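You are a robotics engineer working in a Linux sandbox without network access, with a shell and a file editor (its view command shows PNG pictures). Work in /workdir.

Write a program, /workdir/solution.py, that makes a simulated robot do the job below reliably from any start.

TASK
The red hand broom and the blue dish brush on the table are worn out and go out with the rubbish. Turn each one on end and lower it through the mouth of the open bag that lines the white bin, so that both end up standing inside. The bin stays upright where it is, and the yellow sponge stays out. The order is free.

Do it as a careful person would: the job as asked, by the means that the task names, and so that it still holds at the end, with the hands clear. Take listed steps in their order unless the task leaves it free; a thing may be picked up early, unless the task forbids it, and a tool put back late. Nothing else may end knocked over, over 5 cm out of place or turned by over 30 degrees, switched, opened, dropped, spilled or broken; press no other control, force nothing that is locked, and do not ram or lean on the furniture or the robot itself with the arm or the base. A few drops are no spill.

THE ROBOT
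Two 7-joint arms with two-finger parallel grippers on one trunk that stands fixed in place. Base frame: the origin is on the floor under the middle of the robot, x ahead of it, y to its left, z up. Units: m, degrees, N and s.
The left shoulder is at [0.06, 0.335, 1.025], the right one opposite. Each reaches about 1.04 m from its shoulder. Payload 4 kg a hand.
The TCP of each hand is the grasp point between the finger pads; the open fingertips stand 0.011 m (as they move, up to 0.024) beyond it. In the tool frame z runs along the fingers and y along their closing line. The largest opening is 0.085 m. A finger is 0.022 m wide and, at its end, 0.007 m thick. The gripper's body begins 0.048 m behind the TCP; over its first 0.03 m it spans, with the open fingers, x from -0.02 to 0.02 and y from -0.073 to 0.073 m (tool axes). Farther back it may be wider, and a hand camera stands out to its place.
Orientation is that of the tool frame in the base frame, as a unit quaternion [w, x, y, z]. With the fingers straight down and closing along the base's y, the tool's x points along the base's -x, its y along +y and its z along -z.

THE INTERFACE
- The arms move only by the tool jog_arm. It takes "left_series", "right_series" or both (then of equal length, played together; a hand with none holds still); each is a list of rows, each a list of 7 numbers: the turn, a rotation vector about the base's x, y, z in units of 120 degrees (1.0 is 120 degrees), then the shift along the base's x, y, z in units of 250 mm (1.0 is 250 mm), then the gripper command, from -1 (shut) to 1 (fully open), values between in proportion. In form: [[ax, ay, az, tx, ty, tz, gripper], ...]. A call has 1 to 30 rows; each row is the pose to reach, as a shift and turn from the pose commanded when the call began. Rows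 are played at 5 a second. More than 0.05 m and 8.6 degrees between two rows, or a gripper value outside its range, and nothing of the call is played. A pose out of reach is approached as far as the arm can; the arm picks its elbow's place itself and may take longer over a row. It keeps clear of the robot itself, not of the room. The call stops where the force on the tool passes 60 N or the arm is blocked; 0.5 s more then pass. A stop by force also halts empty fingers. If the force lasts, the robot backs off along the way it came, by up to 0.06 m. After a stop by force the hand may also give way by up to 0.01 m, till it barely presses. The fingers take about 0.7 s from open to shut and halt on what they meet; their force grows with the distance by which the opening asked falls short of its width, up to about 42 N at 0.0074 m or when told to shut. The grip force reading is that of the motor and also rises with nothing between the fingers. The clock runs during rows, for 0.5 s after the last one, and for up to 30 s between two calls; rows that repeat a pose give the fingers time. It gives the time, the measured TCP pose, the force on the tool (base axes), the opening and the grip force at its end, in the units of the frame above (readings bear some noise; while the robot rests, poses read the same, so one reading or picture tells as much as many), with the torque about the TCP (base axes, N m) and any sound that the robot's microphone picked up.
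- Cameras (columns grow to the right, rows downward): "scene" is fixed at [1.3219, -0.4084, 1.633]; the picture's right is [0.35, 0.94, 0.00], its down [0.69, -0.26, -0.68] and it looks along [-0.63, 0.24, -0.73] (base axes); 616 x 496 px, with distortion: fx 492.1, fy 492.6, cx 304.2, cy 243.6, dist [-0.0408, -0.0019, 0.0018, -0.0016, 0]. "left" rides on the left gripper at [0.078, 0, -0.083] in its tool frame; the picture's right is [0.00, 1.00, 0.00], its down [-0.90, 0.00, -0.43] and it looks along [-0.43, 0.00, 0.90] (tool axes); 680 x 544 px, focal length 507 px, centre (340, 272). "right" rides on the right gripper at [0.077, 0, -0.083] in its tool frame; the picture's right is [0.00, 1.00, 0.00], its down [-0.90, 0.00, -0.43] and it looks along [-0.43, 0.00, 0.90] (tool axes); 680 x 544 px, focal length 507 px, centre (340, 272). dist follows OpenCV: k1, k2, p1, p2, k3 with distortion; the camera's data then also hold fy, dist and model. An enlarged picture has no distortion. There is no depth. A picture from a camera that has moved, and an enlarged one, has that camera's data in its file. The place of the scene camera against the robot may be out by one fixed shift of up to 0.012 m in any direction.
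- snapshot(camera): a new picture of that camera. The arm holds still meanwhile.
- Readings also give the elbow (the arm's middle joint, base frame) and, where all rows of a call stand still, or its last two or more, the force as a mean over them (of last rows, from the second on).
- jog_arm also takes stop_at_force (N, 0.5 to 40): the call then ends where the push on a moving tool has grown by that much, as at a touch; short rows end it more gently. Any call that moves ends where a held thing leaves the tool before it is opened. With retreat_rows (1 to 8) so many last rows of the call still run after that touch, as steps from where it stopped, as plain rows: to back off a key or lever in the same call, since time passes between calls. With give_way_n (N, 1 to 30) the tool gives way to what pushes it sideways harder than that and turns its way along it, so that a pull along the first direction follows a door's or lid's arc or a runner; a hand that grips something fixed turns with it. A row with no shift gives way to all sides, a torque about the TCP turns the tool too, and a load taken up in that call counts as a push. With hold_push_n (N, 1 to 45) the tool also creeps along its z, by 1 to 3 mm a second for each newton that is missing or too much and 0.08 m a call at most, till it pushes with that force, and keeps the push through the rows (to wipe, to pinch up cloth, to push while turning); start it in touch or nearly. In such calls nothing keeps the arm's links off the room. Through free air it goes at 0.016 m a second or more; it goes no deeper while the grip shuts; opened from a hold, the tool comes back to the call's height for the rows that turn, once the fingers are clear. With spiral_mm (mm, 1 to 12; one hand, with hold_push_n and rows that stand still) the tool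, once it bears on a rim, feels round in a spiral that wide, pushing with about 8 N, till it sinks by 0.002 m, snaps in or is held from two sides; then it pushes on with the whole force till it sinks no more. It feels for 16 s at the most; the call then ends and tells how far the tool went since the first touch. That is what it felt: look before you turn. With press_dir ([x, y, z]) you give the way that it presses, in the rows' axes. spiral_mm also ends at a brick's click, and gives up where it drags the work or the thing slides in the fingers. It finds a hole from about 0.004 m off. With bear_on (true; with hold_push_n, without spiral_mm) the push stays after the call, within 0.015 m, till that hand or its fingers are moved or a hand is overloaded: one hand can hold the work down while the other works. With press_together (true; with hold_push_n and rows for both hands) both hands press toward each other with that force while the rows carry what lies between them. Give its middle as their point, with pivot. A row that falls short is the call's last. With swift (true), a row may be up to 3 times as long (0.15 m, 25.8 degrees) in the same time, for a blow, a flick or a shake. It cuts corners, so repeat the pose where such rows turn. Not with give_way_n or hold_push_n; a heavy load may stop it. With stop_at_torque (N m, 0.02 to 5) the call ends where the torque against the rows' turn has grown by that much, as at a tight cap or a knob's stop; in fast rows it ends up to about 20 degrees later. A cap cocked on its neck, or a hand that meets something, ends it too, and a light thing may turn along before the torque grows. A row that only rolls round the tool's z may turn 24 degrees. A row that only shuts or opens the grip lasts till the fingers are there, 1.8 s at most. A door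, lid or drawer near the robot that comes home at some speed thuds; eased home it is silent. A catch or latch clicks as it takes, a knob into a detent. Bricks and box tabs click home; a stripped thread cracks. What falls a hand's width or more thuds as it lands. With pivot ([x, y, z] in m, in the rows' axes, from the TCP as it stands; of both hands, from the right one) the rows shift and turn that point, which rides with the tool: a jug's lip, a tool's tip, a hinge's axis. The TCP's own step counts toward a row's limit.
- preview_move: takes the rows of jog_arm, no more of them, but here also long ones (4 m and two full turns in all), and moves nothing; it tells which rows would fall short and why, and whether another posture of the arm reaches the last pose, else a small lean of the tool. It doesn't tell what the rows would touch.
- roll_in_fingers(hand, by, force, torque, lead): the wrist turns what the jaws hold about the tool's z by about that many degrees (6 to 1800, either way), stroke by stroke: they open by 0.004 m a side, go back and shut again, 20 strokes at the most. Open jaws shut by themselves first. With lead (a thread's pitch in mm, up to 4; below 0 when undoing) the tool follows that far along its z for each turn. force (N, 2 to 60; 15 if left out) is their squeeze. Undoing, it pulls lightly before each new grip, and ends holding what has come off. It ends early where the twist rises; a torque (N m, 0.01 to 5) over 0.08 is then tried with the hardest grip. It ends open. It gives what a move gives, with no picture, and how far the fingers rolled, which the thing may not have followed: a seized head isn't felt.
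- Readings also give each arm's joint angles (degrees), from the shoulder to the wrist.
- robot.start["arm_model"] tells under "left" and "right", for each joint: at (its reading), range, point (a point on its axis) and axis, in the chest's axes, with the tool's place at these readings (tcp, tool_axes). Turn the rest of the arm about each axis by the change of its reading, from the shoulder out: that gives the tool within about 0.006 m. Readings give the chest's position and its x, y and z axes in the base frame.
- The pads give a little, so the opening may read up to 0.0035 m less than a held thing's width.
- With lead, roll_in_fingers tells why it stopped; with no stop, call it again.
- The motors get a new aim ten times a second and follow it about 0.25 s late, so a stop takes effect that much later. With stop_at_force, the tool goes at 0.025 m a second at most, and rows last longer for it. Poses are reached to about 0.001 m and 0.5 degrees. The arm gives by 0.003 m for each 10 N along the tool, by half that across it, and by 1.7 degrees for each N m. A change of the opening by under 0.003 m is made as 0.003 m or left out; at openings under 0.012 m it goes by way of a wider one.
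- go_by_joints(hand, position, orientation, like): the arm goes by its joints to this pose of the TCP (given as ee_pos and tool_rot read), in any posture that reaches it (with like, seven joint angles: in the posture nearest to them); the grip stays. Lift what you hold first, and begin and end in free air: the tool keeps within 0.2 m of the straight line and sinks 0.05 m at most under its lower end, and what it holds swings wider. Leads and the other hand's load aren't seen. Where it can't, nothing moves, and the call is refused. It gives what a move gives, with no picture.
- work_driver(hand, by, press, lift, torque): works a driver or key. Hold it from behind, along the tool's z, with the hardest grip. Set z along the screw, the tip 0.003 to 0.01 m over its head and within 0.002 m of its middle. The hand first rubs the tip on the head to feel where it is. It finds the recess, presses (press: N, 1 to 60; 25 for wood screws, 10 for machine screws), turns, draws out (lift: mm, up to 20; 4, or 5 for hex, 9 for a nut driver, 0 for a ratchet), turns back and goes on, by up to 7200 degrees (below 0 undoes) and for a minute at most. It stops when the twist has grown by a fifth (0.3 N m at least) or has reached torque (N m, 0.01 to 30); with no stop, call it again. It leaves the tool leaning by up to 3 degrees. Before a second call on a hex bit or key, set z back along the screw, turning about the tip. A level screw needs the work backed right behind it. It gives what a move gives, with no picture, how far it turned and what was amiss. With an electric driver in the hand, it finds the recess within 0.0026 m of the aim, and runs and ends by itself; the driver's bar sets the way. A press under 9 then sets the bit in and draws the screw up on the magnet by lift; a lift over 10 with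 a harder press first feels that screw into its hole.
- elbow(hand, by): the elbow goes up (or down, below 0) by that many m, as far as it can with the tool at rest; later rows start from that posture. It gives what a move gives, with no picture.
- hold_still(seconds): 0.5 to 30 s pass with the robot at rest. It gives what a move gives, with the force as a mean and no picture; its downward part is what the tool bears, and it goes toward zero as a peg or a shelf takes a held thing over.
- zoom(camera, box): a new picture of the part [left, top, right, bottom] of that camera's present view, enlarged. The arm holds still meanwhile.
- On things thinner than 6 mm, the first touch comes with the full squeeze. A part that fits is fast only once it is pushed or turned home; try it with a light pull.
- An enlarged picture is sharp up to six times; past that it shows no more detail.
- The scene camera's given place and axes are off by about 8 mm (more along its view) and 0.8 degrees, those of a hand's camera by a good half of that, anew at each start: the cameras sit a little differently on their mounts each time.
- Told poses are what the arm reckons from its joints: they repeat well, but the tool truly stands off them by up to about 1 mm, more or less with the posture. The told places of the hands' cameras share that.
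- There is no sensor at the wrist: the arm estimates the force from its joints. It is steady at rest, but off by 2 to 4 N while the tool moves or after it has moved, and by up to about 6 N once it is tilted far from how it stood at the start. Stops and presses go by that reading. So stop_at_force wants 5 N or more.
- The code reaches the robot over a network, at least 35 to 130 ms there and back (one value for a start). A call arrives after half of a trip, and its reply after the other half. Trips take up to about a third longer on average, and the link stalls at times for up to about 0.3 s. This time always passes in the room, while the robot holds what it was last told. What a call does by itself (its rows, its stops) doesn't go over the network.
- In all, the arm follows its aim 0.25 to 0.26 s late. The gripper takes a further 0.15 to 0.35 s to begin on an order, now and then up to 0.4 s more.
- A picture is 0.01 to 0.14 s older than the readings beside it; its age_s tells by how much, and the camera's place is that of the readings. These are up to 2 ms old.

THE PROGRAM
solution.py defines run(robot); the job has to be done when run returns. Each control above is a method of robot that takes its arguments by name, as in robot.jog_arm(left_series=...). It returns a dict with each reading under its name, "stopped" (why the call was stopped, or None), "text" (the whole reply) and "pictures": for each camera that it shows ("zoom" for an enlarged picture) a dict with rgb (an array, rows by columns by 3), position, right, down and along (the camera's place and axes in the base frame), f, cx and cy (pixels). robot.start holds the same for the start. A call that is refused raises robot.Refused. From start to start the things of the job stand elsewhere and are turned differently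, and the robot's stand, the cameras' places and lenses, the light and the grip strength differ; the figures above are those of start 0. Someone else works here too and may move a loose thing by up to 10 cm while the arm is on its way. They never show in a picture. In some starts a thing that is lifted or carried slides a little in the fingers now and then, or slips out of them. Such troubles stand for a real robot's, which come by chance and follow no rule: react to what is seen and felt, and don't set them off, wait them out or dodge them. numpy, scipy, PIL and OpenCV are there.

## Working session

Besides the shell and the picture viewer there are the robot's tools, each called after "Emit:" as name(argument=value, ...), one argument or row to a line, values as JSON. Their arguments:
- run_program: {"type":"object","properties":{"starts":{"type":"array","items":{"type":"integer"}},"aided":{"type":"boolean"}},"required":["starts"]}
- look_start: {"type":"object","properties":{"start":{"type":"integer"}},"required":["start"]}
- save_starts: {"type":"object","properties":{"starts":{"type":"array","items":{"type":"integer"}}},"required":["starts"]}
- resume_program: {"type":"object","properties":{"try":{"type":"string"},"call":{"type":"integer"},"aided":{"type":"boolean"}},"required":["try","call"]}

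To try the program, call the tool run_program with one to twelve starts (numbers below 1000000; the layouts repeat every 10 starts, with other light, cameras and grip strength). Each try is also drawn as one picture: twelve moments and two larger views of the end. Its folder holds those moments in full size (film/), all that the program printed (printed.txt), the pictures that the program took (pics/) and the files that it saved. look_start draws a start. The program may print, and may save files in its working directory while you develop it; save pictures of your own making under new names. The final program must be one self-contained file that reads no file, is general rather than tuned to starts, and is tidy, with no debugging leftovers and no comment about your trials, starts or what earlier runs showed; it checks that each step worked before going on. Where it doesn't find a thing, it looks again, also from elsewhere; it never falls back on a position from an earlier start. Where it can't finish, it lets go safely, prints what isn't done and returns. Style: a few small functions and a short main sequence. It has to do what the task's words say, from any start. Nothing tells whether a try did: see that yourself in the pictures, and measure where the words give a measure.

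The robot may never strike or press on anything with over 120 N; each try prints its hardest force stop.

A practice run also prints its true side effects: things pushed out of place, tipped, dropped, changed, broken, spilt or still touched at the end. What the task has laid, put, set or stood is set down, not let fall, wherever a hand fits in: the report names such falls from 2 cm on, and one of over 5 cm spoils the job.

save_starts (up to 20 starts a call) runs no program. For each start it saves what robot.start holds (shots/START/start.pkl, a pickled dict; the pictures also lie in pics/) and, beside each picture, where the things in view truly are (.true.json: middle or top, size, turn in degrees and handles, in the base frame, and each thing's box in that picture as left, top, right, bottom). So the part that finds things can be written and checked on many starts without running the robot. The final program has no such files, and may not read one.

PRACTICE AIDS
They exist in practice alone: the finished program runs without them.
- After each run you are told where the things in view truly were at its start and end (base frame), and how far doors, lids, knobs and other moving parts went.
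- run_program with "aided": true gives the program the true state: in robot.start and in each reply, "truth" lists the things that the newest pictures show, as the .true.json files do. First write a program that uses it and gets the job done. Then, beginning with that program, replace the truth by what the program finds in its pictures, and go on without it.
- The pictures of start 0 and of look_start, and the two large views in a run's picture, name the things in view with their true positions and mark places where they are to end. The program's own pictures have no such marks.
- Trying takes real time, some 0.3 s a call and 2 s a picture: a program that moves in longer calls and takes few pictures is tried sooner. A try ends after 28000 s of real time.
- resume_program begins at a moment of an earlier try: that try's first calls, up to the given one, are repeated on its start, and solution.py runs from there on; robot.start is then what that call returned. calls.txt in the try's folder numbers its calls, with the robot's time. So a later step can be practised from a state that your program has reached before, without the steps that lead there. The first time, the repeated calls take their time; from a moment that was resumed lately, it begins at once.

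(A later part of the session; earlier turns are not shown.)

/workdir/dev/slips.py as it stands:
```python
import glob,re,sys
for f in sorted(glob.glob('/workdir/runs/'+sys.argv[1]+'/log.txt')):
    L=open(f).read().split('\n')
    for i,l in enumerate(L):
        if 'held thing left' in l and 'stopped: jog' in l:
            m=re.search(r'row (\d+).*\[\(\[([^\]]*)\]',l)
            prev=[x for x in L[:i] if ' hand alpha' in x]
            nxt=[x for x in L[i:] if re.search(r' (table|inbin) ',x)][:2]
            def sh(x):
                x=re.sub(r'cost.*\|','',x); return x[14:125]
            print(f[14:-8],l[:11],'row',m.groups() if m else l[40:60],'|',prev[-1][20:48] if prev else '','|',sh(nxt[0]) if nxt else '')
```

Emit:
run_program(
  starts=[0,1,2,7,8,9,13,17],
  aided=true,
)

```text
start 0: the program ran to its end; ended at 730 s after 390 calls; force stops 0; side effects: none; picture: runs/037_start0/film.png
truly, at the start (base frame, m): hand brush middle [0.679, 0.07, 0.789], turned 58.0 degrees; dish brush middle [0.7, -0.542, 0.77], turned -34.0 degrees; rubbish bin middle [0.75, -0.261, 0.93], turned 88.0 degrees
truly, at the end (base frame, m): hand brush middle [0.773, -0.329, 0.897], turned 137.0 degrees; dish brush middle [0.788, -0.195, 0.873], turned -136.0 degrees
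23:the dish brush is not in the hand | 91:the right arm stopped: stopped in row 18 (right hand): the held thing  | 150:the hand broom is not in the hand | 183:the right arm stopped: stopped in row 13 (right hand): the held thing  | 245:the right arm stopped: stopped in row 5 (right hand): the held thing l | 304:the hand broom is not in the hand | 333:the hand broom is not in the hand

start 1: the program ran to its end; ended at 215 s after 109 calls; force stops 0; side effects: none; picture: runs/037_start1/film.png
truly, at the start (base frame, m): hand brush middle [0.715, 0.399, 0.789], turned 18.0 degrees; dish brush middle [0.772, -0.419, 0.77], turned -2.0 degrees
truly, at the end (base frame, m): hand brush middle [0.8, -0.038, 0.894], turned 115.0 degrees; rubbish bin top [0.825, 0.0, 0.754], turned 90.0 degrees; dish brush middle [0.855, 0.0, 0.824], turned -109.0 degrees
107:Not done: the dish brush lies in the bin and does not stand.

start 2: the program ran to its end; ended at 280 s after 161 calls; force stops 0; side effects: none; picture: runs/037_start2/film.png
truly, at the start (base frame, m): hand brush middle [0.67, 0.431, 0.789], turned -107.0 degrees; rubbish bin top [0.812, 0.079, 0.754], turned -5.0 degrees; dish brush middle [0.75, -0.147, 0.77], turned 178.0 degrees; rubbish bin middle [0.812, 0.079, 0.93], turned -5.0 degrees
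truly, at the end (base frame, m): hand brush middle [0.867, 0.054, 0.894], turned 131.0 degrees; rubbish bin top [0.812, 0.079, 0.754], turned -5.0 degrees; dish brush middle [0.854, 0.113, 0.862], turned -153.0 degrees

start 7: the program ran to its end; ended at 283 s after 162 calls; force stops 0; side effects: none; picture: runs/037_start7/film.png
truly, at the start (base frame, m): hand brush middle [0.886, 0.31, 0.789], turned -93.0 degrees; dish brush middle [0.801, -0.3, 0.77], turned -87.0 degrees; rubbish bin middle [0.825, 0.0, 0.93], turned 90.0 degrees
truly, at the end (base frame, m): hand brush middle [0.839, -0.033, 0.888], turned 128.0 degrees; dish brush middle [0.864, 0.0, 0.827], turned -107.0 degrees
162:Not done: the dish brush lies in the bin and does not stand.

start 8: the program ran to its end; ended at 604 s after 322 calls; force stops 0; side effects: none; picture: runs/037_start8/film.png
truly, at the start (base frame, m): hand brush middle [0.726, 0.385, 0.789], turned -30.0 degrees; dish brush middle [0.752, -0.209, 0.77], turned -164.0 degrees; rubbish bin middle [0.793, 0.034, 0.93], turned 3.0 degrees
truly, at the end (base frame, m): hand brush middle [0.789, 0.01, 0.894], turned 148.0 degrees; rubbish bin top [0.793, 0.034, 0.754], turned 3.0 degrees; dish brush middle [0.867, 0.071, 0.861], turned -115.0 degrees
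25:the dish brush is not in the hand | 71:the dish brush is not in the hand | 94:the right arm stopped: stopped in row 17 (right hand): the held thing  | 122:the dish brush is not in the hand | 154:the right arm stopped: stopped in row 16 (right hand): the held thing  | 218:the dish brush is not in the hand

start 9: the program ran to its end; ended at 388 s after 203 calls; force stops 0; side effects: none; picture: runs/037_start9/film.png
truly, at the start (base frame, m): hand brush middle [0.77, 0.186, 0.789], turned 116.0 degrees; dish brush middle [0.634, -0.408, 0.77], turned 31.0 degrees; rubbish bin middle [0.663, -0.079, 0.93], turned 176.0 degrees
truly, at the end (base frame, m): hand brush middle [0.626, -0.054, 0.891], turned -41.0 degrees; dish brush middle [0.75, -0.042, 0.865], turned -121.0 degrees
28:the dish brush is not in the hand | 65:the right arm stopped: stopped in row 17 (right hand): the held thing

start 13: the program ran to its end; ended at 554 s after 292 calls; force stops 3, the hardest at 63 N; side effects: none; picture: runs/037_start13/film.png
truly, at the start (base frame, m): hand brush middle [0.741, 0.443, 0.789], turned -30.0 degrees; dish brush middle [0.731, -0.364, 0.77], turned -5.0 degrees; rubbish bin middle [0.715, 0.143, 0.93], turned -180.0 degrees
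truly, at the end (base frame, m): hand brush middle [0.661, 0.113, 0.898], turned 55.0 degrees; dish brush middle [0.78, 0.174, 0.87], turned -129.0 degrees
32:the right arm stopped: stopped in row 15 (right hand): the held thing  | 79:the dish brush is not in the hand | 150:the left arm stopped: stopped in row 9 (left hand): the held thing lef | 161:the left arm stopped: stopped in row 12 (left hand): the force on the  | 170:the left arm stopped: stopped in row 12 (left hand): the force on the  | 179:the left arm stopped: stopped in row 12 (left hand): the force on the  | 197:the left arm stopped: stopped in row 12 (left hand): the arm was block | 227:the hand broom is not in the hand

start 17: the program ran to its end; ended at 330 s after 180 calls; force stops 0; side effects: none; picture: runs/037_start17/film.png
truly, at the start (base frame, m): hand brush middle [0.886, 0.31, 0.789], turned -93.0 degrees; dish brush middle [0.801, -0.3, 0.77], turned -87.0 degrees; rubbish bin middle [0.825, 0.0, 0.93], turned 90.0 degrees
truly, at the end (base frame, m): hand brush middle [0.855, -0.067, 0.894], turned 127.0 degrees; rubbish bin top [0.825, 0.0, 0.754], turned 90.0 degrees; dish brush middle [0.829, 0.0, 0.801], turned -121.0 degrees
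26:the dish brush is not in the hand | 180:Not done: the dish brush lies in the bin and does not stand.
```

```bash
cd /workdir/dev; python3 rels.py '037*' dish; python3 rels.py '037*' hand; python3 slips.py '037*' | cut -c1-170
```

```text
037_0 c[ 53 -20] top[ 71 -36] ln 21 y-139 t74 > c[ 69 -32] top[ 94 -52] ln 30 y-136 t66 > c[ 69 -32] top[ 94 -52] ln 30 z 0.873
037_1 c[ -7 -28] top[ 13 -38] ln 20 y-112 t76 > c[  2 -33] top[ 60 -52] ln 68 y-109 t28 > c[  2 -33] top[ 60 -52] ln 68 z 0.824
037_13 c[51  3] top[65 17] ln 18 y-133 t78 > c[66 32] top[90 57] ln 33 y-129 t68 > c[65 32] top[90 57] ln 33 z 0.870
037_17 c[  7 -22] top[ 25 -32] ln 19 y-120 t77 > c[ 0 -4] top[ 56 -36] ln 80 y-121 t16 > c[ 0 -4] top[ 56 -36] ln 80 z 0.801
037_2 c[-9 -7] top[-25 -18] ln 18 y-153 t78 > c[-46 -32] top[-80 -56] ln 40 y-152 t56 > c[-39 -38] top[-78 -59] ln 43 z 0.862
037_7 c[-33 -36] top[-14 -46] ln 19 y-113 t77 > c[  0 -39] top[ 57 -54] ln 65 y-107 t31 > c[  0 -39] top[ 57 -55] ln 65 z 0.827
037_8 c[60  4] top[70 15] ln 13 y-113 t102 > c[77 31] top[97 55] ln 28 y-115 t113 > c[77 31] top[97 55] ln 28 z 0.861
037_9 c[69 19] top[75 26] ln  9 y-116 t102 > c[85 43] top[100  63] ln 22 y-122 t113 > c[84 43] top[99 63] ln 22 z 0.865
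037_0 c[-53 -16] top[-77 -44] ln 25 y137 t99 > c[-66 -29] top[-93 -65] ln 31 y137 t106 > c[-66 -29] top[-93 -65] ln 31 z 0.897
037_1 c[-34   4] top[-23   1] ln  7 y148 t79 > c[-34  11] top[-22   9] ln  8 y139 t81 > c[-36  22] top[-25  27] ln  8 z 0.894
037_13 c[-49 -21] top[-68 -49] ln 23 y53 t97 > c[-54 -31] top[-77 -64] ln 28 y55 t101 > c[-54 -31] top[-77 -64] ln 28 z 0.898
037_17 c[-67 -33] top[-57 -25] ln  8 y127 t82 > c[-66 -32] top[-57 -24] ln  7 y127 t82 > c[-66 -32] top[-57 -24] ln  7 z 0.894
037_2 c[-60  33] top[-54  32] ln  4 y119 t77 > c[-55  22] top[-46  16] ln  7 y126 t82 > c[-57  20] top[-48  11] ln  8 z 0.894
037_7 c[7 1] top[-19 -25] ln 25 y140 t99 > c[-33 -14] top[-83 -53] ln 46 y128 t120 > c[-33 -14] top[-83 -53] ln 46 z 0.888
037_8 c[  5 -28] top[  2 -24] ln  3 y153 t77 > c[ -6 -24] top[-15 -17] ln  8 y148 t82 > c[ -6 -24] top[-15 -17] ln  8 z 0.894
037_9 c[ 38 -33] top[ 32 -28] ln  5 y142 t79 > c[-39  23] top[-86  58] ln 42 y-41 t116 > c[-39  23] top[-86  58] ln 42 z 0.891
037_start0 [ 91 178.4] row ('18', '0.776, 0.0207, 1.2017') | alpha -54 tcp [-106.   -0.   |  table hand broom [ 0.771 -0.022  0.768] yaw  115 tilt  90 lean 90  err [ 0 -1
037_start0 [150 284.4] row ('3', '0.6645, 0.0446, 0.8328') | alpha -48 tcp [-106.    5.   |  table hand broom [0.715 0.144 0.768] yaw   57 tilt  91 lean 90  err [4 7 0] t
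037_start0 [183 354.1] row ('13', '0.7554, 0.0848, 1.0389') | alpha -48 tcp [-106.    8.   |  table hand broom [0.832 0.173 0.781] yaw   90 tilt 177 lean 87  err [1 2 1] 
037_start0 [245 457.9] row ('5', '0.7133, 0.098, 0.8876') | alpha -48 tcp [-107.    0.   |  table hand broom [0.716 0.224 0.781] yaw   84 tilt 177 lean 87  err [4 3 1] tr
037_start0 [304 558.9] row ('3', '0.6662, 0.1359, 0.8351') | alpha -48 tcp [-106.    1.   |  table hand broom [0.725 0.228 0.781] yaw   58 tilt 177 lean 87  err [4 4 1] t
037_start0 [333 614.8] row ('3', '0.6652, 0.1346, 0.8353') | alpha -48 tcp [-107.    0.   |  table hand broom [0.723 0.226 0.781] yaw   58 tilt 177 lean 87  err [4 3 1] t
037_start13 [ 32  62.2] row ('15', '0.7165, -0.1285, 0.9717') | lpha -48 tcp [-97.   0.   5. | table dish brush [ 0.77  -0.112  0.77 ] yaw  -68 tilt   0 lean 90  err [-2 
037_start13 [ 79 132.6] row ('3', '0.649, -0.1363, 0.8354') | alpha -48 tcp [-97.   2.  -1 |  table dish brush [ 0.742 -0.16   0.77 ] yaw  -14 tilt   0 lean 90  err [-4  
037_start13 [150 264.6] row ('9', '0.7803, 0.3957, 1.1942') | alpha -54 tcp [-106.   -0.   |  table hand broom [0.81  0.412 0.789] yaw -179 tilt   0 lean 90  err [  22   
037_start13 [227 429.7] row ('3', '0.564, 0.5806, 0.8347') | alpha -48 tcp [-107.    0.   |  table hand broom [0.642 0.518 0.781] yaw  -42 tilt 177 lean 87  err [-5  4  1
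037_start8 [ 71 125.6] row ('3', '0.6423, -0.2083, 0.8351') | alpha -48 tcp [-97.   0.  -6 |  table dish brush [ 0.721 -0.281  0.77 ] yaw  -45 tilt   0 lean 90  err [-1  
037_start8 [ 94 169.1] row ('17', '0.7534, -0.2132, 1.1539') | alpha -48 tcp [-97.  -0.   5 |  table dish brush [ 0.859 -0.207  0.764] yaw  -85 tilt 150 lean 84  err [ 1 
037_start8 [122 228.5] row ('3', '0.8438, -0.1175, 0.8352') | alpha -135 tcp [-92.  -6. -2 |  table dish brush [ 0.794 -0.194  0.767] yaw -131 tilt 100 lean 86  err [1 7 
037_start8 [154 301.1] row ('16', '0.7483, -0.3075, 0.8277') | alpha -105 tcp [16. -9.  6.] |  table dish brush [ 0.743 -0.354  0.767] yaw  158 tilt 100 lean 86  err [0 3
037_start8 [218 405.7] row ('3', '0.6231, -0.2851, 0.8343') | alpha -48 tcp [-96.  13. -11 |  table dish brush [ 0.694 -0.356  0.767] yaw  -42 tilt 101 lean 86  err [ 2 1
037_start9 [ 28  53.4] row ('3', '0.5456, -0.462, 0.835') | lpha -48 tcp [-97.   0.   5. | table dish brush [ 0.628 -0.409  0.77 ] yaw   31 tilt   0 lean 90  err [-2 -2  
037_start9 [ 53 101.6] row ('17', '0.7353, -0.361, 0.9999') | lpha -48 tcp [-97.  -0.   5. |  table dish brush [ 0.617 -0.379  0.764] yaw   38 tilt 149 lean 84  err [-13 
```

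```bash
cd /workdir; ls; ls dev; wc -l dev/p*.py solution.py; cat dev/p1_model.py dev/p2_plan.py
```

```text
__pycache__
dev
dev_bak_ctx
pics
runs
shots
solution.py
start0
a1.py
a1head.py
a2.py
a3.py
a4.py
base.py
build.sh
c1.py
c2.py
cam.py
data.py
dbg.py
e1.py
e2.py
feas.py
fits.py
mont.py
old1
old_p1.py
old_p2.py
p1_model.py
p2_plan.py
p3_vision.py
p4_rig.py
p5_job.py
rels.py
s_cal.py
s_drop.py
s_rel.py
s_rel2.py
s_rel3.py
shape.py
sim.py
sim2.py
slips.py
spy.py
t_all.py
t_bin.py
t_cal.py
t_cal2.py
t_dead.py
t_eval.py
t_hand.py
t_ins.py
t_mc.py
t_plan.py
t_rec.py
t_route.py
t_slide.py
t_sw.py
t_tool.py
v_bare.py
v_mask.py
x_fall.py
x_lift.py
x_stress.py
x_where.py
   220 dev/p1_model.py
   262 dev/p2_plan.py
   244 dev/p3_vision.py
    95 dev/p4_rig.py
   259 dev/p5_job.py
  1153 solution.py
  2233 total
"""Stand the red hand broom and the blue dish brush on end in the lined bin.

Each tool is taken at a slant by the end of its handle, so that the hand can follow it through
the mouth of the bag and set it down on the bottom. A tool that cannot be taken like that is
first laid down again, turned, on a free part of the table.
"""
from contextlib import contextmanager, suppress
from dataclasses import dataclass, replace
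from itertools import product

import cv2
import numpy as np
from scipy.spatial.transform import Rotation

# ---------------------------------------------------------------- shapes (m); balls are x, y, z, r

TABLE_Z, BOTTOM_Z, RIM_Z = 0.75, 0.754, 1.11
MOUTH = np.array([0.131, 0.096])                   # inner half sizes of the bin at its rim
NOOK = (0.11, 0.075)                               # where a handle rests in a corner of the bin
TAPER, CORNER, CUFF = 0.028, 0.035, 0.014
WORK_AREA = np.array([[0.63, -0.53], [1.0, 0.53]])  # the part of the table that things are laid on
FALL_AREA = np.array([[0.58, -0.64], [0.96, 0.64]])  # the part from which they can be picked up again
SIDE_WALL_Y = -0.70
UP = np.array([0.0, 0.0, 1.0])
HANDS = ("left", "right")
CAMERAS = {"left": 0.002, "right": 0.002, "scene": 0.013}   # how far each may sit off its told place
RNG = np.random.default_rng(0)


def chain(*knots, step):
    """Balls in a row through the given ones."""
    runs = [np.linspace(a, b, int(np.linalg.norm(np.subtract(a, b)[:3]) / step) + 1, endpoint=False)
            for a, b in zip(knots, knots[1:])]
    return np.vstack(runs + [knots[-1]])


def mirrored(balls):
    return np.vstack([balls, np.multiply(balls, [1, -1, 1, 1])])


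def hand_balls(opening):
    y = opening / 2
    side = [(0.008, y + 0.004, 0.02, 0.0035), (-0.008, y + 0.004, 0.02, 0.0035), (0, y + 0.005, 0.003, 0.012),
            (0, y + 0.01, -0.016, 0.015), (0, y / 2 + 0.033, -0.037, 0.017), (0, y / 4 + 0.044, -0.057, 0.018),
            (0, 0.053, -0.078, 0.018), (0, 0.02, -0.075, 0.025), (0.065, 0.033, -0.154, 0.018)]
    camera = [(0.081, 0, -0.1, 0.02), (0.055, 0, -0.115, 0.01), (0.065, 0, -0.154, 0.018), (-0.04, 0, -0.103, 0.021)]
    wrist = chain((0, 0, -0.125, 0.04), (0, 0, -0.275, 0.04), (0, 0, -0.31, 0.055), step=0.026)
    return np.vstack([mirrored(side), camera, wrist])


@dataclass(eq=False)
class Tool:
    """A brush in its own frame: x runs from the handle to the head, the bristles point along -z."""
    name: str
    colour: str
    ribs: list             # rows of balls that, with their mirror images, make up the plastic
    bristles: np.ndarray
    rolls: tuple           # how it can be rolled when it lies on the table
    handle_end: tuple      # where it is held to be put into the bin
    holds: list            # where it can be held to be laid down again, the best first
    lean: float            # how much it has to slope when let go, to settle the way it should
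    pose: np.ndarray = None

    def __post_init__(self):
        self.plastic = mirrored(np.vstack([chain(*rib, step=0.007) for rib in self.ribs]))
        self.balls = np.vstack([mirrored(chain(*rib, step=0.03)) for rib in self.ribs] + [self.bristles])

    def propped(self):
        """Whether it leans on something and does not lie."""
        return bool(abs(self.pose[2, 0]) > 0.35)

    def rest(self, roll):
        """The pose in which it lies on the table with that roll, heading along x."""
        poses = pose(turn=euler("YX", np.arange(-15, 15), roll))
        poses = raised(poses, TABLE_Z - lowest(placed(poses, self.balls)))
        return poses[placed(poses, self.balls)[..., 2].mean(-1).argmin()]


def new_tools():
    circle = np.array([(np.cos(a), np.sin(a), 0, 0) for a in np.radians(range(0, 360, 45))])
    dish = Tool("dish brush", "blue",
                [[(-0.116, 0.001, -0.011, 0.008), (-0.1, 0.003, -0.009, 0.0085), (-0.05, 0.003, -0.004, 0.0085),
                  (0, 0.0025, 0.006, 0.0065), (0.05, 0.003, 0.014, 0.0055), (0.098, 0.003, 0.012, 0.007)],
                 list((0.099, 0, 0.011, 0.007) + 0.014 * circle[:5])],
                (0.1, 0, -0.01, 0.01) + 0.015 * circle,
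                (0, 100, -100, 150, -150), (-0.095, 0, -0.009),
                [(0.015, 0, 0.008), (-0.04, 0, -0.003), (0.06, 0, 0.013), (-0.095, 0, -0.009)], 0.26)
    broom = Tool("hand broom", "red",
                 [[(-0.136, 0, 0.029, 0.006), (-0.12, 0.002, 0.028, 0.009), (-0.002, 0.002, 0.021, 0.0095)],
                  [(-0.014, 0.009, 0.015, 0.008), (0.1, 0.009, 0.015, 0.008), (0.133, 0.005, 0.015, 0.008)]],
                 np.vstack([chain((0, 0, z, 0.018), (0.124, 0, z, 0.018), step=0.03) for z in (-0.021, 0)]),
                 (0, 90, -90, 180), (-0.104, 0, 0.027),
                 [(-0.045, 0, 0.023), (0.03, 0, 0.012), (-0.11, 0, 0.027), (0.1, 0, 0.012)], 0.17)
    return [dish, broom]


# ---------------------------------------------------------------- geometry; poses are 4 x 4 matrices

def pose(position=(0, 0, 0), turn=np.eye(3)):
    position = np.asarray(position, float)
    out = np.zeros(np.broadcast_shapes(position.shape[:-1], np.shape(turn)[:-2]) + (4, 4))
    out[..., :3, :3], out[..., :3, 3], out[..., 3, 3] = turn, position, 1
    return out


def about(axis, degrees):
    """Turns about a unit axis."""
    k, angle = np.cross(np.eye(3), axis), np.radians(degrees)[..., None, None]
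    return np.eye(3) + np.sin(angle) * k + (1 - np.cos(angle)) * (k @ k)


def euler(axes, *degrees):
    """Turns about the named axes of the moving frame, one after the other."""
    turn = np.eye(3)
    for axis, angle in zip(axes, degrees):
        turn = turn @ about(np.eye(3)["XYZ".index(axis)], angle)
    return turn


def placed(frame, balls):
    """Balls or points given in a frame (or in many), in the base frame."""
    balls = np.atleast_2d(balls)
    centres = balls[:, :3] @ np.swapaxes(frame[..., :3, :3], -1, -2) + frame[..., None, :3, 3]
    return np.concatenate([centres, np.broadcast_to(balls[:, 3:], centres.shape[:-1] + (balls.shape[1] - 3,))], -1)


def place_of(frame):
    """x, y and heading."""
    return frame[0, 3], frame[1, 3], np.degrees(np.arctan2(frame[1, 0], frame[0, 0]))


def lowest(balls):
    return (balls[..., 2] - balls[..., 3]).min(-1)


def raised(frame, height):
    return pose(np.multiply.outer(height, UP)) @ frame


def apart(a, b):
    """Distance (m) and angle (degrees) between two poses."""
    turn = Rotation.from_matrix(a[:3, :3] @ b[:3, :3].T)
    return np.linalg.norm(a[:3, 3] - b[:3, 3]), np.degrees(turn.magnitude())


def on_table(point):
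    return 0.48 < point[0] < 1.25 and abs(point[1]) < 0.78


def excess(x):
    return np.maximum(x, 0)


def beyond_lining(points, bin_pose):
    """How far points lie outside the bin's inner wall, measured level; below 0 inside."""
    local = np.abs((points[..., :2] - bin_pose[:2, 3]) @ bin_pose[:2, :2])
    inset = TAPER * np.clip((RIM_Z - points[..., 2]) / (RIM_Z - BOTTOM_Z), 0, 1)
    u, v = (local[..., i] - MOUTH[i] + inset + CORNER for i in (0, 1))
    return np.hypot(excess(u), excess(v)) + np.minimum(np.maximum(u, v), 0) - CORNER


def gap_to_bin(balls, bin_pose, keep="outside"):
    """The room that balls have, if they are to stay outside the bin, inside it, or just off its wall."""
    out, above = beyond_lining(balls, bin_pose), balls[..., 2] - RIM_Z
    level = {"outside": out - CUFF, "inside": -out, "wall": np.maximum(out - CUFF, -out)}[keep]
    return np.where(above > 0, np.hypot(excess(level), above), np.maximum(level, above)) - balls[..., 3]


def gap_between(balls, others):
    squares = (balls[..., :3] ** 2).sum(-1)[..., None] - 2 * balls[..., :3] @ others[:, :3].T + (others[:, :3] ** 2).sum(-1)
    return (np.sqrt(excess(squares)) - others[:, 3]).min(-1, initial=1.0) - balls[..., 3]


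@dataclass
class Room:
    """What an arm has to keep clear of."""
    bin_pose: np.ndarray
    things: np.ndarray

    def gap(self, balls):
        wall = balls[..., 1] - balls[..., 3] - SIDE_WALL_Y
        return np.min([wall, gap_to_bin(balls, self.bin_pose), gap_between(balls, self.things)], (0, -1))


class Arm:
    """Kinematics of one arm, for many postures (degrees) at once."""

    def __init__(self, hand, start):
        model = {key: np.array(value) for key, value in start["arm_model"][hand].items()}
        chest = pose(start["chest position"], np.transpose(start["chest axes"]))
        self.hand, self.side = hand, 1 if hand == "left" else -1
        self.zero, self.points = model["at"], placed(chest, model["point"])
        self.axes = [chest[:3, :3] @ axis / np.linalg.norm(axis) for axis in model["axis"]]
        self.tool = chest @ pose(model["tcp"], Rotation.from_matrix(model["tool_axes"].T).as_matrix())
        self.low, self.high = model["range"].T + [[15, 10, 15, 18, 15, 8, 12], [-15, -10, -15, -6, -15, -8, -12]]

    def reach(self, q):
        """The tool's pose and the elbow's place."""
        frame = np.eye(4)
        for i, (axis, point) in enumerate(zip(self.axes, self.points)):
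            turn = about(axis, q[..., i] - self.zero[i])
            frame = frame @ pose(point - turn @ point, turn)
            if i == 3:
                elbow = placed(frame, point)[..., 0, :]
        return frame @ self.tool, elbow

    def body(self, q, opening):
        """The tool's pose, and the hand and forearm as balls."""
        tool, elbow = self.reach(q)
        balls = placed(tool, hand_balls(opening))
        share = np.linspace(0.2, 1, 5)[:, None]
        forearm = balls[..., -1:, :] * (1 - share) + np.insert(elbow, 3, 0.055, -1)[..., None, :] * share
        return tool, np.concatenate([balls, forearm], -2)

    def overrun(self, q):
        return excess(q - self.high) + excess(self.low - q)

    def usual(self, swivel=0, roll=0):
        """A posture with the elbow up, to start a search from."""
        return np.array([-swivel, 25, self.side * 1.2 * swivel, 75, 0, 55, roll], float)


# ---------------------------------------------------------------- planning

WIDEST, OPEN, RELEASE, HOLDING = 0.085, 0.066, 0.044, 0.024     # finger openings
LIFT, MARGIN = 0.06, 0.014                        # how high a tool is lifted; the room a hand needs
LONGEST_REACH = 0.715                             # from the shoulder to the wrist


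class Trouble(Exception):
    """A step that did not work."""


class DeadEnd(Trouble):
    """A trouble that trying again does not mend."""


def joined(*parts):
    """Residuals side by side; the first part gives the number of guesses."""
    return np.concatenate([part.reshape(parts[0].shape[:2] + (-1,)) for part in parts], -1)


def descend(residuals, q, rounds=40):
    """Damped least squares from many guesses at once; gives the results and their costs."""
    q = np.array(q, float)
    unit = np.eye(q.shape[1])
    nudges = np.vstack([0 * unit[0], 0.01 * unit])[:, None, :]
    r, damping = residuals(q + nudges), np.full(len(q), 1e-5)
    for _ in range(rounds):
        slope = np.moveaxis(r[1:] - r[0], 0, 1) / 0.01
        normal = slope @ np.swapaxes(slope, 1, 2) + damping[:, None, None] * unit
        trial = q - np.linalg.solve(normal, slope @ r[0][..., None])[..., 0]
        r_trial = residuals(trial + nudges)
        better = (r_trial[0] ** 2).sum(-1) < (r[0] ** 2).sum(-1)
        q[better], r[:, better] = trial[better], r_trial[:, better]
        damping *= np.where(better, 0.4, 5)
    return q, (r[0] ** 2).sum(-1)


def posture_for(arm, target, seeds=None):
    """A posture with a high elbow that puts the tool at the target, or None."""
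    if seeds is None:
        seeds = [arm.usual(swivel, roll) for swivel, roll in product((-35, 0, 35), (-140, 0, 140))]

    def residuals(q):
        tool, elbow = arm.reach(q)
        return joined((tool - target)[..., :3, :] * [0.2, 0.2, 0.2, 1], 0.01 * arm.overrun(q),
                      0.02 * (elbow[..., 2] - 1.45), 1e-5 * q)

    q, cost = descend(residuals, seeds)
    best = q[cost.argmin()]
    distance, angle = apart(arm.reach(best)[0], target)
    return best if distance < 0.003 and angle < 1.5 and arm.overrun(best).max() < 2 else None


def within_reach(arm, tools):
    wrist = tools[..., :3, 3] - 0.31 * tools[..., :3, 2]
    return np.linalg.norm(wrist - arm.points[1], axis=-1) < LONGEST_REACH


def hover(grasp):
    """The pose above and behind a grasp from which the hand sees the handle and comes down."""
    return pose(0.055 * UP - 0.07 * grasp[..., :3, 2]) @ grasp


def grasps(tool, spot, pitches, camera_sides, skews=(0,), depth=0.0):
    """Hand poses on a spot of the handle, the best first. Pitch is the angle from the fingers' line to the head."""
    point = placed(tool.pose, spot)[0] - depth * UP
    rolls = (0, 12, -12, 22, -22, 32, -32) + (60, -60, 90, -90) * tool.propped()
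    skew, roll, pitch, side = np.transpose(list(product(skews, rolls, pitches, camera_sides)))
    turn = euler("ZYXYZ", place_of(tool.pose)[2] + skew, -np.degrees(np.arcsin(tool.pose[2, 0])), roll, 90 + pitch, side)
    poses = pose(point - 0.003 * turn[:, :, 2], turn)
    lift = excess(TABLE_Z + 0.0015 - lowest(placed(poses, hand_balls(OPEN))))
    poses = raised(poses, lift)
    astride = gap_between(placed(poses, hand_balls(OPEN)), placed(tool.pose, tool.balls)).min(-1) > 0.003
    return poses[astride & (lift <= max(0.013, min(0.018, lift[0] + 0.002)))]


def hold_of(tool, grasp):
    """The tool's pose in the hand once the pads have turned it square to their closing line."""
    along, across = grasp[:3, 1] @ tool.pose[:3, 0], grasp[:3, 1] @ np.cross(UP, tool.pose[:3, 0])
    skew = np.degrees(np.arctan2(along * np.sign(across), abs(across) + 1e-6))
    return np.linalg.inv(pose(grasp[:3, 3], about(UP, skew) @ grasp[:3, :3])) @ tool.pose


def free_grasps(arm, poses, room):
    """Which of the grasps are in reach and leave the hand room, on the way down too."""
    way = np.stack([poses, hover(poses), raised(poses, LIFT)])
    balls = placed(way, hand_balls(OPEN))
    return (within_reach(arm, way) & (room.gap(balls) > MARGIN) & (lowest(balls) > TABLE_Z - 0.002)).all(0)


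def approach(arm, grasp, room, seeds=None):
    """The posture above a grasp from which the arm can come down to it, or None."""
    low = posture_for(arm, grasp, seeds)
    high = None if low is None else posture_for(arm, hover(grasp), [low])
    if high is not None and room.gap(arm.body(np.array([low, high]), OPEN)[1]).min() > MARGIN - 0.002:
        return high
    return None


def end_grasps(tool):
    """Grasps that point the tool away from the hand's camera, as the way into the bin needs it."""
    if placed(tool.pose, tool.handle_end)[0, 2] > TABLE_Z + 0.04:
        return grasps(tool, tool.handle_end, (54, 47), (0,), depth=0.0095)
    return grasps(tool, tool.handle_end, (48, 54), (0,))


def plan_end_grasp(arm, tool, room):
    """A grasp on the end of the handle with the posture above it, or None."""
    poses = end_grasps(tool)
    for grasp in poses[free_grasps(arm, poses, room)]:
        q = approach(arm, grasp, room)
        if q is not None:
            return grasp, q
    return None


def ways_to_lie(tool):
    """The tool as it lies or, if it leans on something, as it could be laid down."""
    x, y, heading = place_of(tool.pose)
    spot = pose([x, y, 0], euler("Z", heading))
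    return [replace(tool, pose=spot @ tool.rest(roll)) for roll in tool.rolls] if tool.propped() else [tool]


def better_places(arm, lying, next_grasp, room):
    """Poses on the table in which the arm can take a lying tool by the given grasp, the best first."""
    low, high = WORK_AREA
    x, y, heading = np.transpose(list(product(np.arange(low[0], 0.82, 0.03), np.arange(low[1], high[1], 0.04), range(-180, 180, 15))))
    turn = (heading - place_of(lying.pose)[2] + 180) % 360 - 180
    moves = pose(np.column_stack([x, y, 0 * x]), euler("Z", turn)) @ pose(-lying.pose[:3, 3] * [1, 1, 0])
    balls = placed(moves @ lying.pose, lying.balls)
    feet = balls[:, balls[0, :, 2] - balls[0, :, 3] < TABLE_Z + 0.012, :2]
    room_left = np.minimum(room.gap(balls), room.gap(placed(moves @ next_grasp, hand_balls(OPEN))))
    good = ((feet > low) & (feet < high)).all((1, 2)) & (room_left > 0.04)
    good[good] = free_grasps(arm, pose([0.02, 0, 0]) @ moves[good] @ next_grasp, room)
    cost = np.hypot(x - lying.pose[0, 3], y - lying.pose[1, 3]) + 2 * excess(0.08 - room_left) + np.abs(x - 0.68)
    cost += 0.001 * (np.abs(turn) + np.abs(heading) + 5 * excess(np.abs(heading) - 60))
    return moves[good][np.argsort(cost[good])] @ lying.pose


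def plan_relaying(arms, tool, places, room):
    """A way to lay the tool at one of the places: the arm, its grasp and posture, and the same for the new place; or None."""
    for skews, hold, arm in product([(0,), (22, -22, 42, -42)], tool.holds, arms):
        poses = grasps(tool, hold, (90, 75, 105, 60, 120, 45, 135, 32, 148), (0, 180), skews)
        for grasp in poses[free_grasps(arm, poses, room)][:30]:
            targets = places[:300] @ np.linalg.inv(hold_of(tool, grasp))
            targets = targets[free_grasps(arm, targets, room)][:3]
            q = approach(arm, grasp, room) if len(targets) else None
            for target in () if q is None else targets:
                q_new = approach(arm, target, room)
                if q_new is not None and np.abs(q_new - q).max() < 230:
                    return arm, grasp, q, target, q_new
    return None


def plan_insertion(arm, tool, held, bin_pose, contents, near=None):
    """Postures from above the mouth down to the bottom of the bin, the gap left under the tool, and a cost.

    The tool ends leaning a little toward a corner near its foot, which keeps it on end when it is let go."""
    ends = [(tool.balls[:, 0].max(), 0, 0.01), (tool.balls[:, 0].min(), 0, 0.01)]
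    middle = bin_pose[:3, 3] * [1, 1, 0] + BOTTOM_Z * UP
    u, v, facing = np.transpose(list(product((1, -1), (1, -1), (-80, -40, 0, 40, 80))))
    corner = placed(bin_pose, np.column_stack([u * NOOK[0], v * NOOK[1], 0 * u]))[:, :2]
    facing = euler("Z", facing)[:, :, 0]

    def stance(frame):
        foot, top = np.moveaxis(placed(frame @ held, ends), -2, 0)
        return foot, (top - foot) / (ends[0][0] - ends[1][0])

    def rough(q):
        frame = arm.reach(q)[0]
        foot, axis = stance(frame)
        return joined(foot - middle - 0.13 * UP, 0.1 * (axis - UP), 0.04 * (frame[..., :3, 2] - facing),
                      0.02 * arm.overrun(q), 1e-4 * q[..., [2, 4, 6]])

    def fit(q, height, margin):
        frame, body = arm.body(q, RELEASE)
        load = placed(frame @ held, tool.balls)
        gaps = np.concatenate([gap_to_bin(body, bin_pose, "wall"), gap_to_bin(load, bin_pose, "inside") + 0.005], -1)
        crowding = excess(0.03 - gap_between(np.concatenate([body, load], -2), contents))
        return frame, joined(excess(margin - gaps), 12 * excess(0.012 - gaps), 4 * (lowest(load) - height),
                             crowding, 0.02 * arm.overrun(q))

    def standing(q):
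        frame, common = fit(q, BOTTOM_Z, 0.022)
        foot, axis = stance(frame)
        fall = corner - foot[..., :2]
        lean = tool.lean * fall / np.linalg.norm(fall, axis=-1, keepdims=True)
        return joined(common, 0.4 * (axis[..., :2] - lean), 0.35 * fall, 1e-4 * q[..., [2, 4, 6]])

    seeds = descend(rough, [arm.usual()] * len(corner))[0]
    if near is not None:
        seeds[::5] = near
    q, cost = descend(standing, seeds, rounds=80)
    cost = np.sqrt(cost)
    best = (cost if near is None else cost + 2e-4 * np.abs(q - near).max(-1)).argmin()
    DEBUG.update(corner=corner[best], costs=cost.reshape(4, -1).min(1))
    path = [q[best]]
    bottom = lowest(placed(arm.reach(path[0])[0] @ held, tool.balls))
    for height in np.linspace(bottom, RIM_Z + 0.04, 14)[1:]:
        def rising(q):
            frame, common = fit(q, height, min(0.035, 0.022 + 0.15 * (height - bottom)))
            foot, axis = stance(frame)
            return joined(common, 8e-4 * (q - path[-1]), 0.03 * axis[..., :2], 0.1 * (foot - middle)[..., :2] * (height > 1))

        path.append(descend(rising, [path[-1]], rounds=20)[0][0])
    return np.array(path[::-1]), bottom - BOTTOM_Z, cost[best]


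def fall_risk(load, room):
    """The chance that a carried tool, should it slip, would leave the table, get out of reach or hit something.

    On end it topples any way. Held level it falls straight from a small height, but from higher up it swings far back."""
    axis, middle = load[..., 0, :3] - load[..., -1, :3], load[..., :3].mean(-2)
    axis /= np.linalg.norm(axis, axis=-1, keepdims=True)
    height, level, steep = excess(lowest(load) - TABLE_Z)[..., None], axis[..., :2], axis[..., 2:] ** 2
    landing = middle[..., :2] + (0.15 * steep + 0.15 * height) * level
    scatter = np.hypot(0.02 + 0.08 * steep + 0.15 * height * (1 - steep / 2), 0.22 * np.tanh(height / 0.2) * level * (1 - steep))
    margins = np.array([landing - FALL_AREA[0], FALL_AREA[1] - landing])
    astray = (0.5 - 0.5 * np.tanh(margins / scatter)).sum((0, -1))
    aside = np.minimum(beyond_lining(load, room.bin_pose), gap_between(load * [1, 1, 0, 1], room.things * [1, 1, 0, 1]))
    return astray + 0.25 * (1 - np.tanh(aside / scatter.mean(-1, keepdims=True))).mean(-1)


def plan_route(arm, q0, q1, room, load=None):
    """Postures from q0 to q1 that keep clear of the room; a load (balls, tool frame) is carried where it would fall safely."""
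    share, waves = np.linspace(0, 1, 25)[:, None], np.arange(1, 4 if load is None else 7)
    line, bends = q0 + share * (q1 - q0), np.sin(np.pi * share * waves) / waves

    def judge(shape):
        path = line + bends @ shape.reshape(shape.shape[:-1] + (-1, 7))
        frame, balls = arm.body(path, OPEN if load is None else HOLDING)
        risk = 0 * path[..., 0]
        if load is not None:
            carried = placed(frame, load)
            strides = np.linalg.norm(np.gradient(frame, axis=-3) * [0.2, 0.2, 0.2, 1], axis=(-1, -2))
            risk, balls = strides * fall_risk(carried, room), np.concatenate([balls, carried], -2)
        gap = np.minimum(room.gap(balls), lowest(balls) - TABLE_Z + 0.015)
        return path, gap, joined(np.diff(path, axis=-2) / 55, 22 * excess(0.055 - gap), 10 * np.sqrt(risk), 0.2 * arm.overrun(path))

    for spread in (12, 25, 45):
        shapes = spread * np.linspace(0, 1, 200)[:, None] * RNG.standard_normal((200, 7 * len(waves)))
        shapes = shapes[np.argsort((judge(shapes[None])[2][0] ** 2).sum(-1))[:3]]
        shapes, cost = descend(lambda shape: judge(shape)[2], shapes, rounds=20)
        path, gap = (part[0, cost.argmin()] for part in judge(shapes[None])[:2])
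        DEBUG.update(rc=cost)
        if gap.min() > min(0.025, gap[0] - 0.004, gap[-1] - 0.004):
            return path
    raise Trouble(f"no free way for the {arm.hand} arm")


def lookout(arm, aside=0.0):
    """The posture in which the hand waits, high up, and its camera sees the table."""
    return posture_for(arm, pose([0.48, (0.36 + aside) * arm.side, 1.36], euler("ZYZ", (100 * aside - 12) * arm.side, 128, 180)))


def over_bin(arm, bin_pose):
    """A posture in which the hand's camera sees the bottom of the bin, or None."""
    dx, dy, _ = bin_pose[:3, 3] - arm.points[1]
    heading = pose(bin_pose[:3, 3], euler("Z", np.degrees(np.arctan2(dy, dx))))
    return posture_for(arm, heading @ pose([-0.08, 0, RIM_Z + 0.1], euler("YZ", 136, 180)))
```

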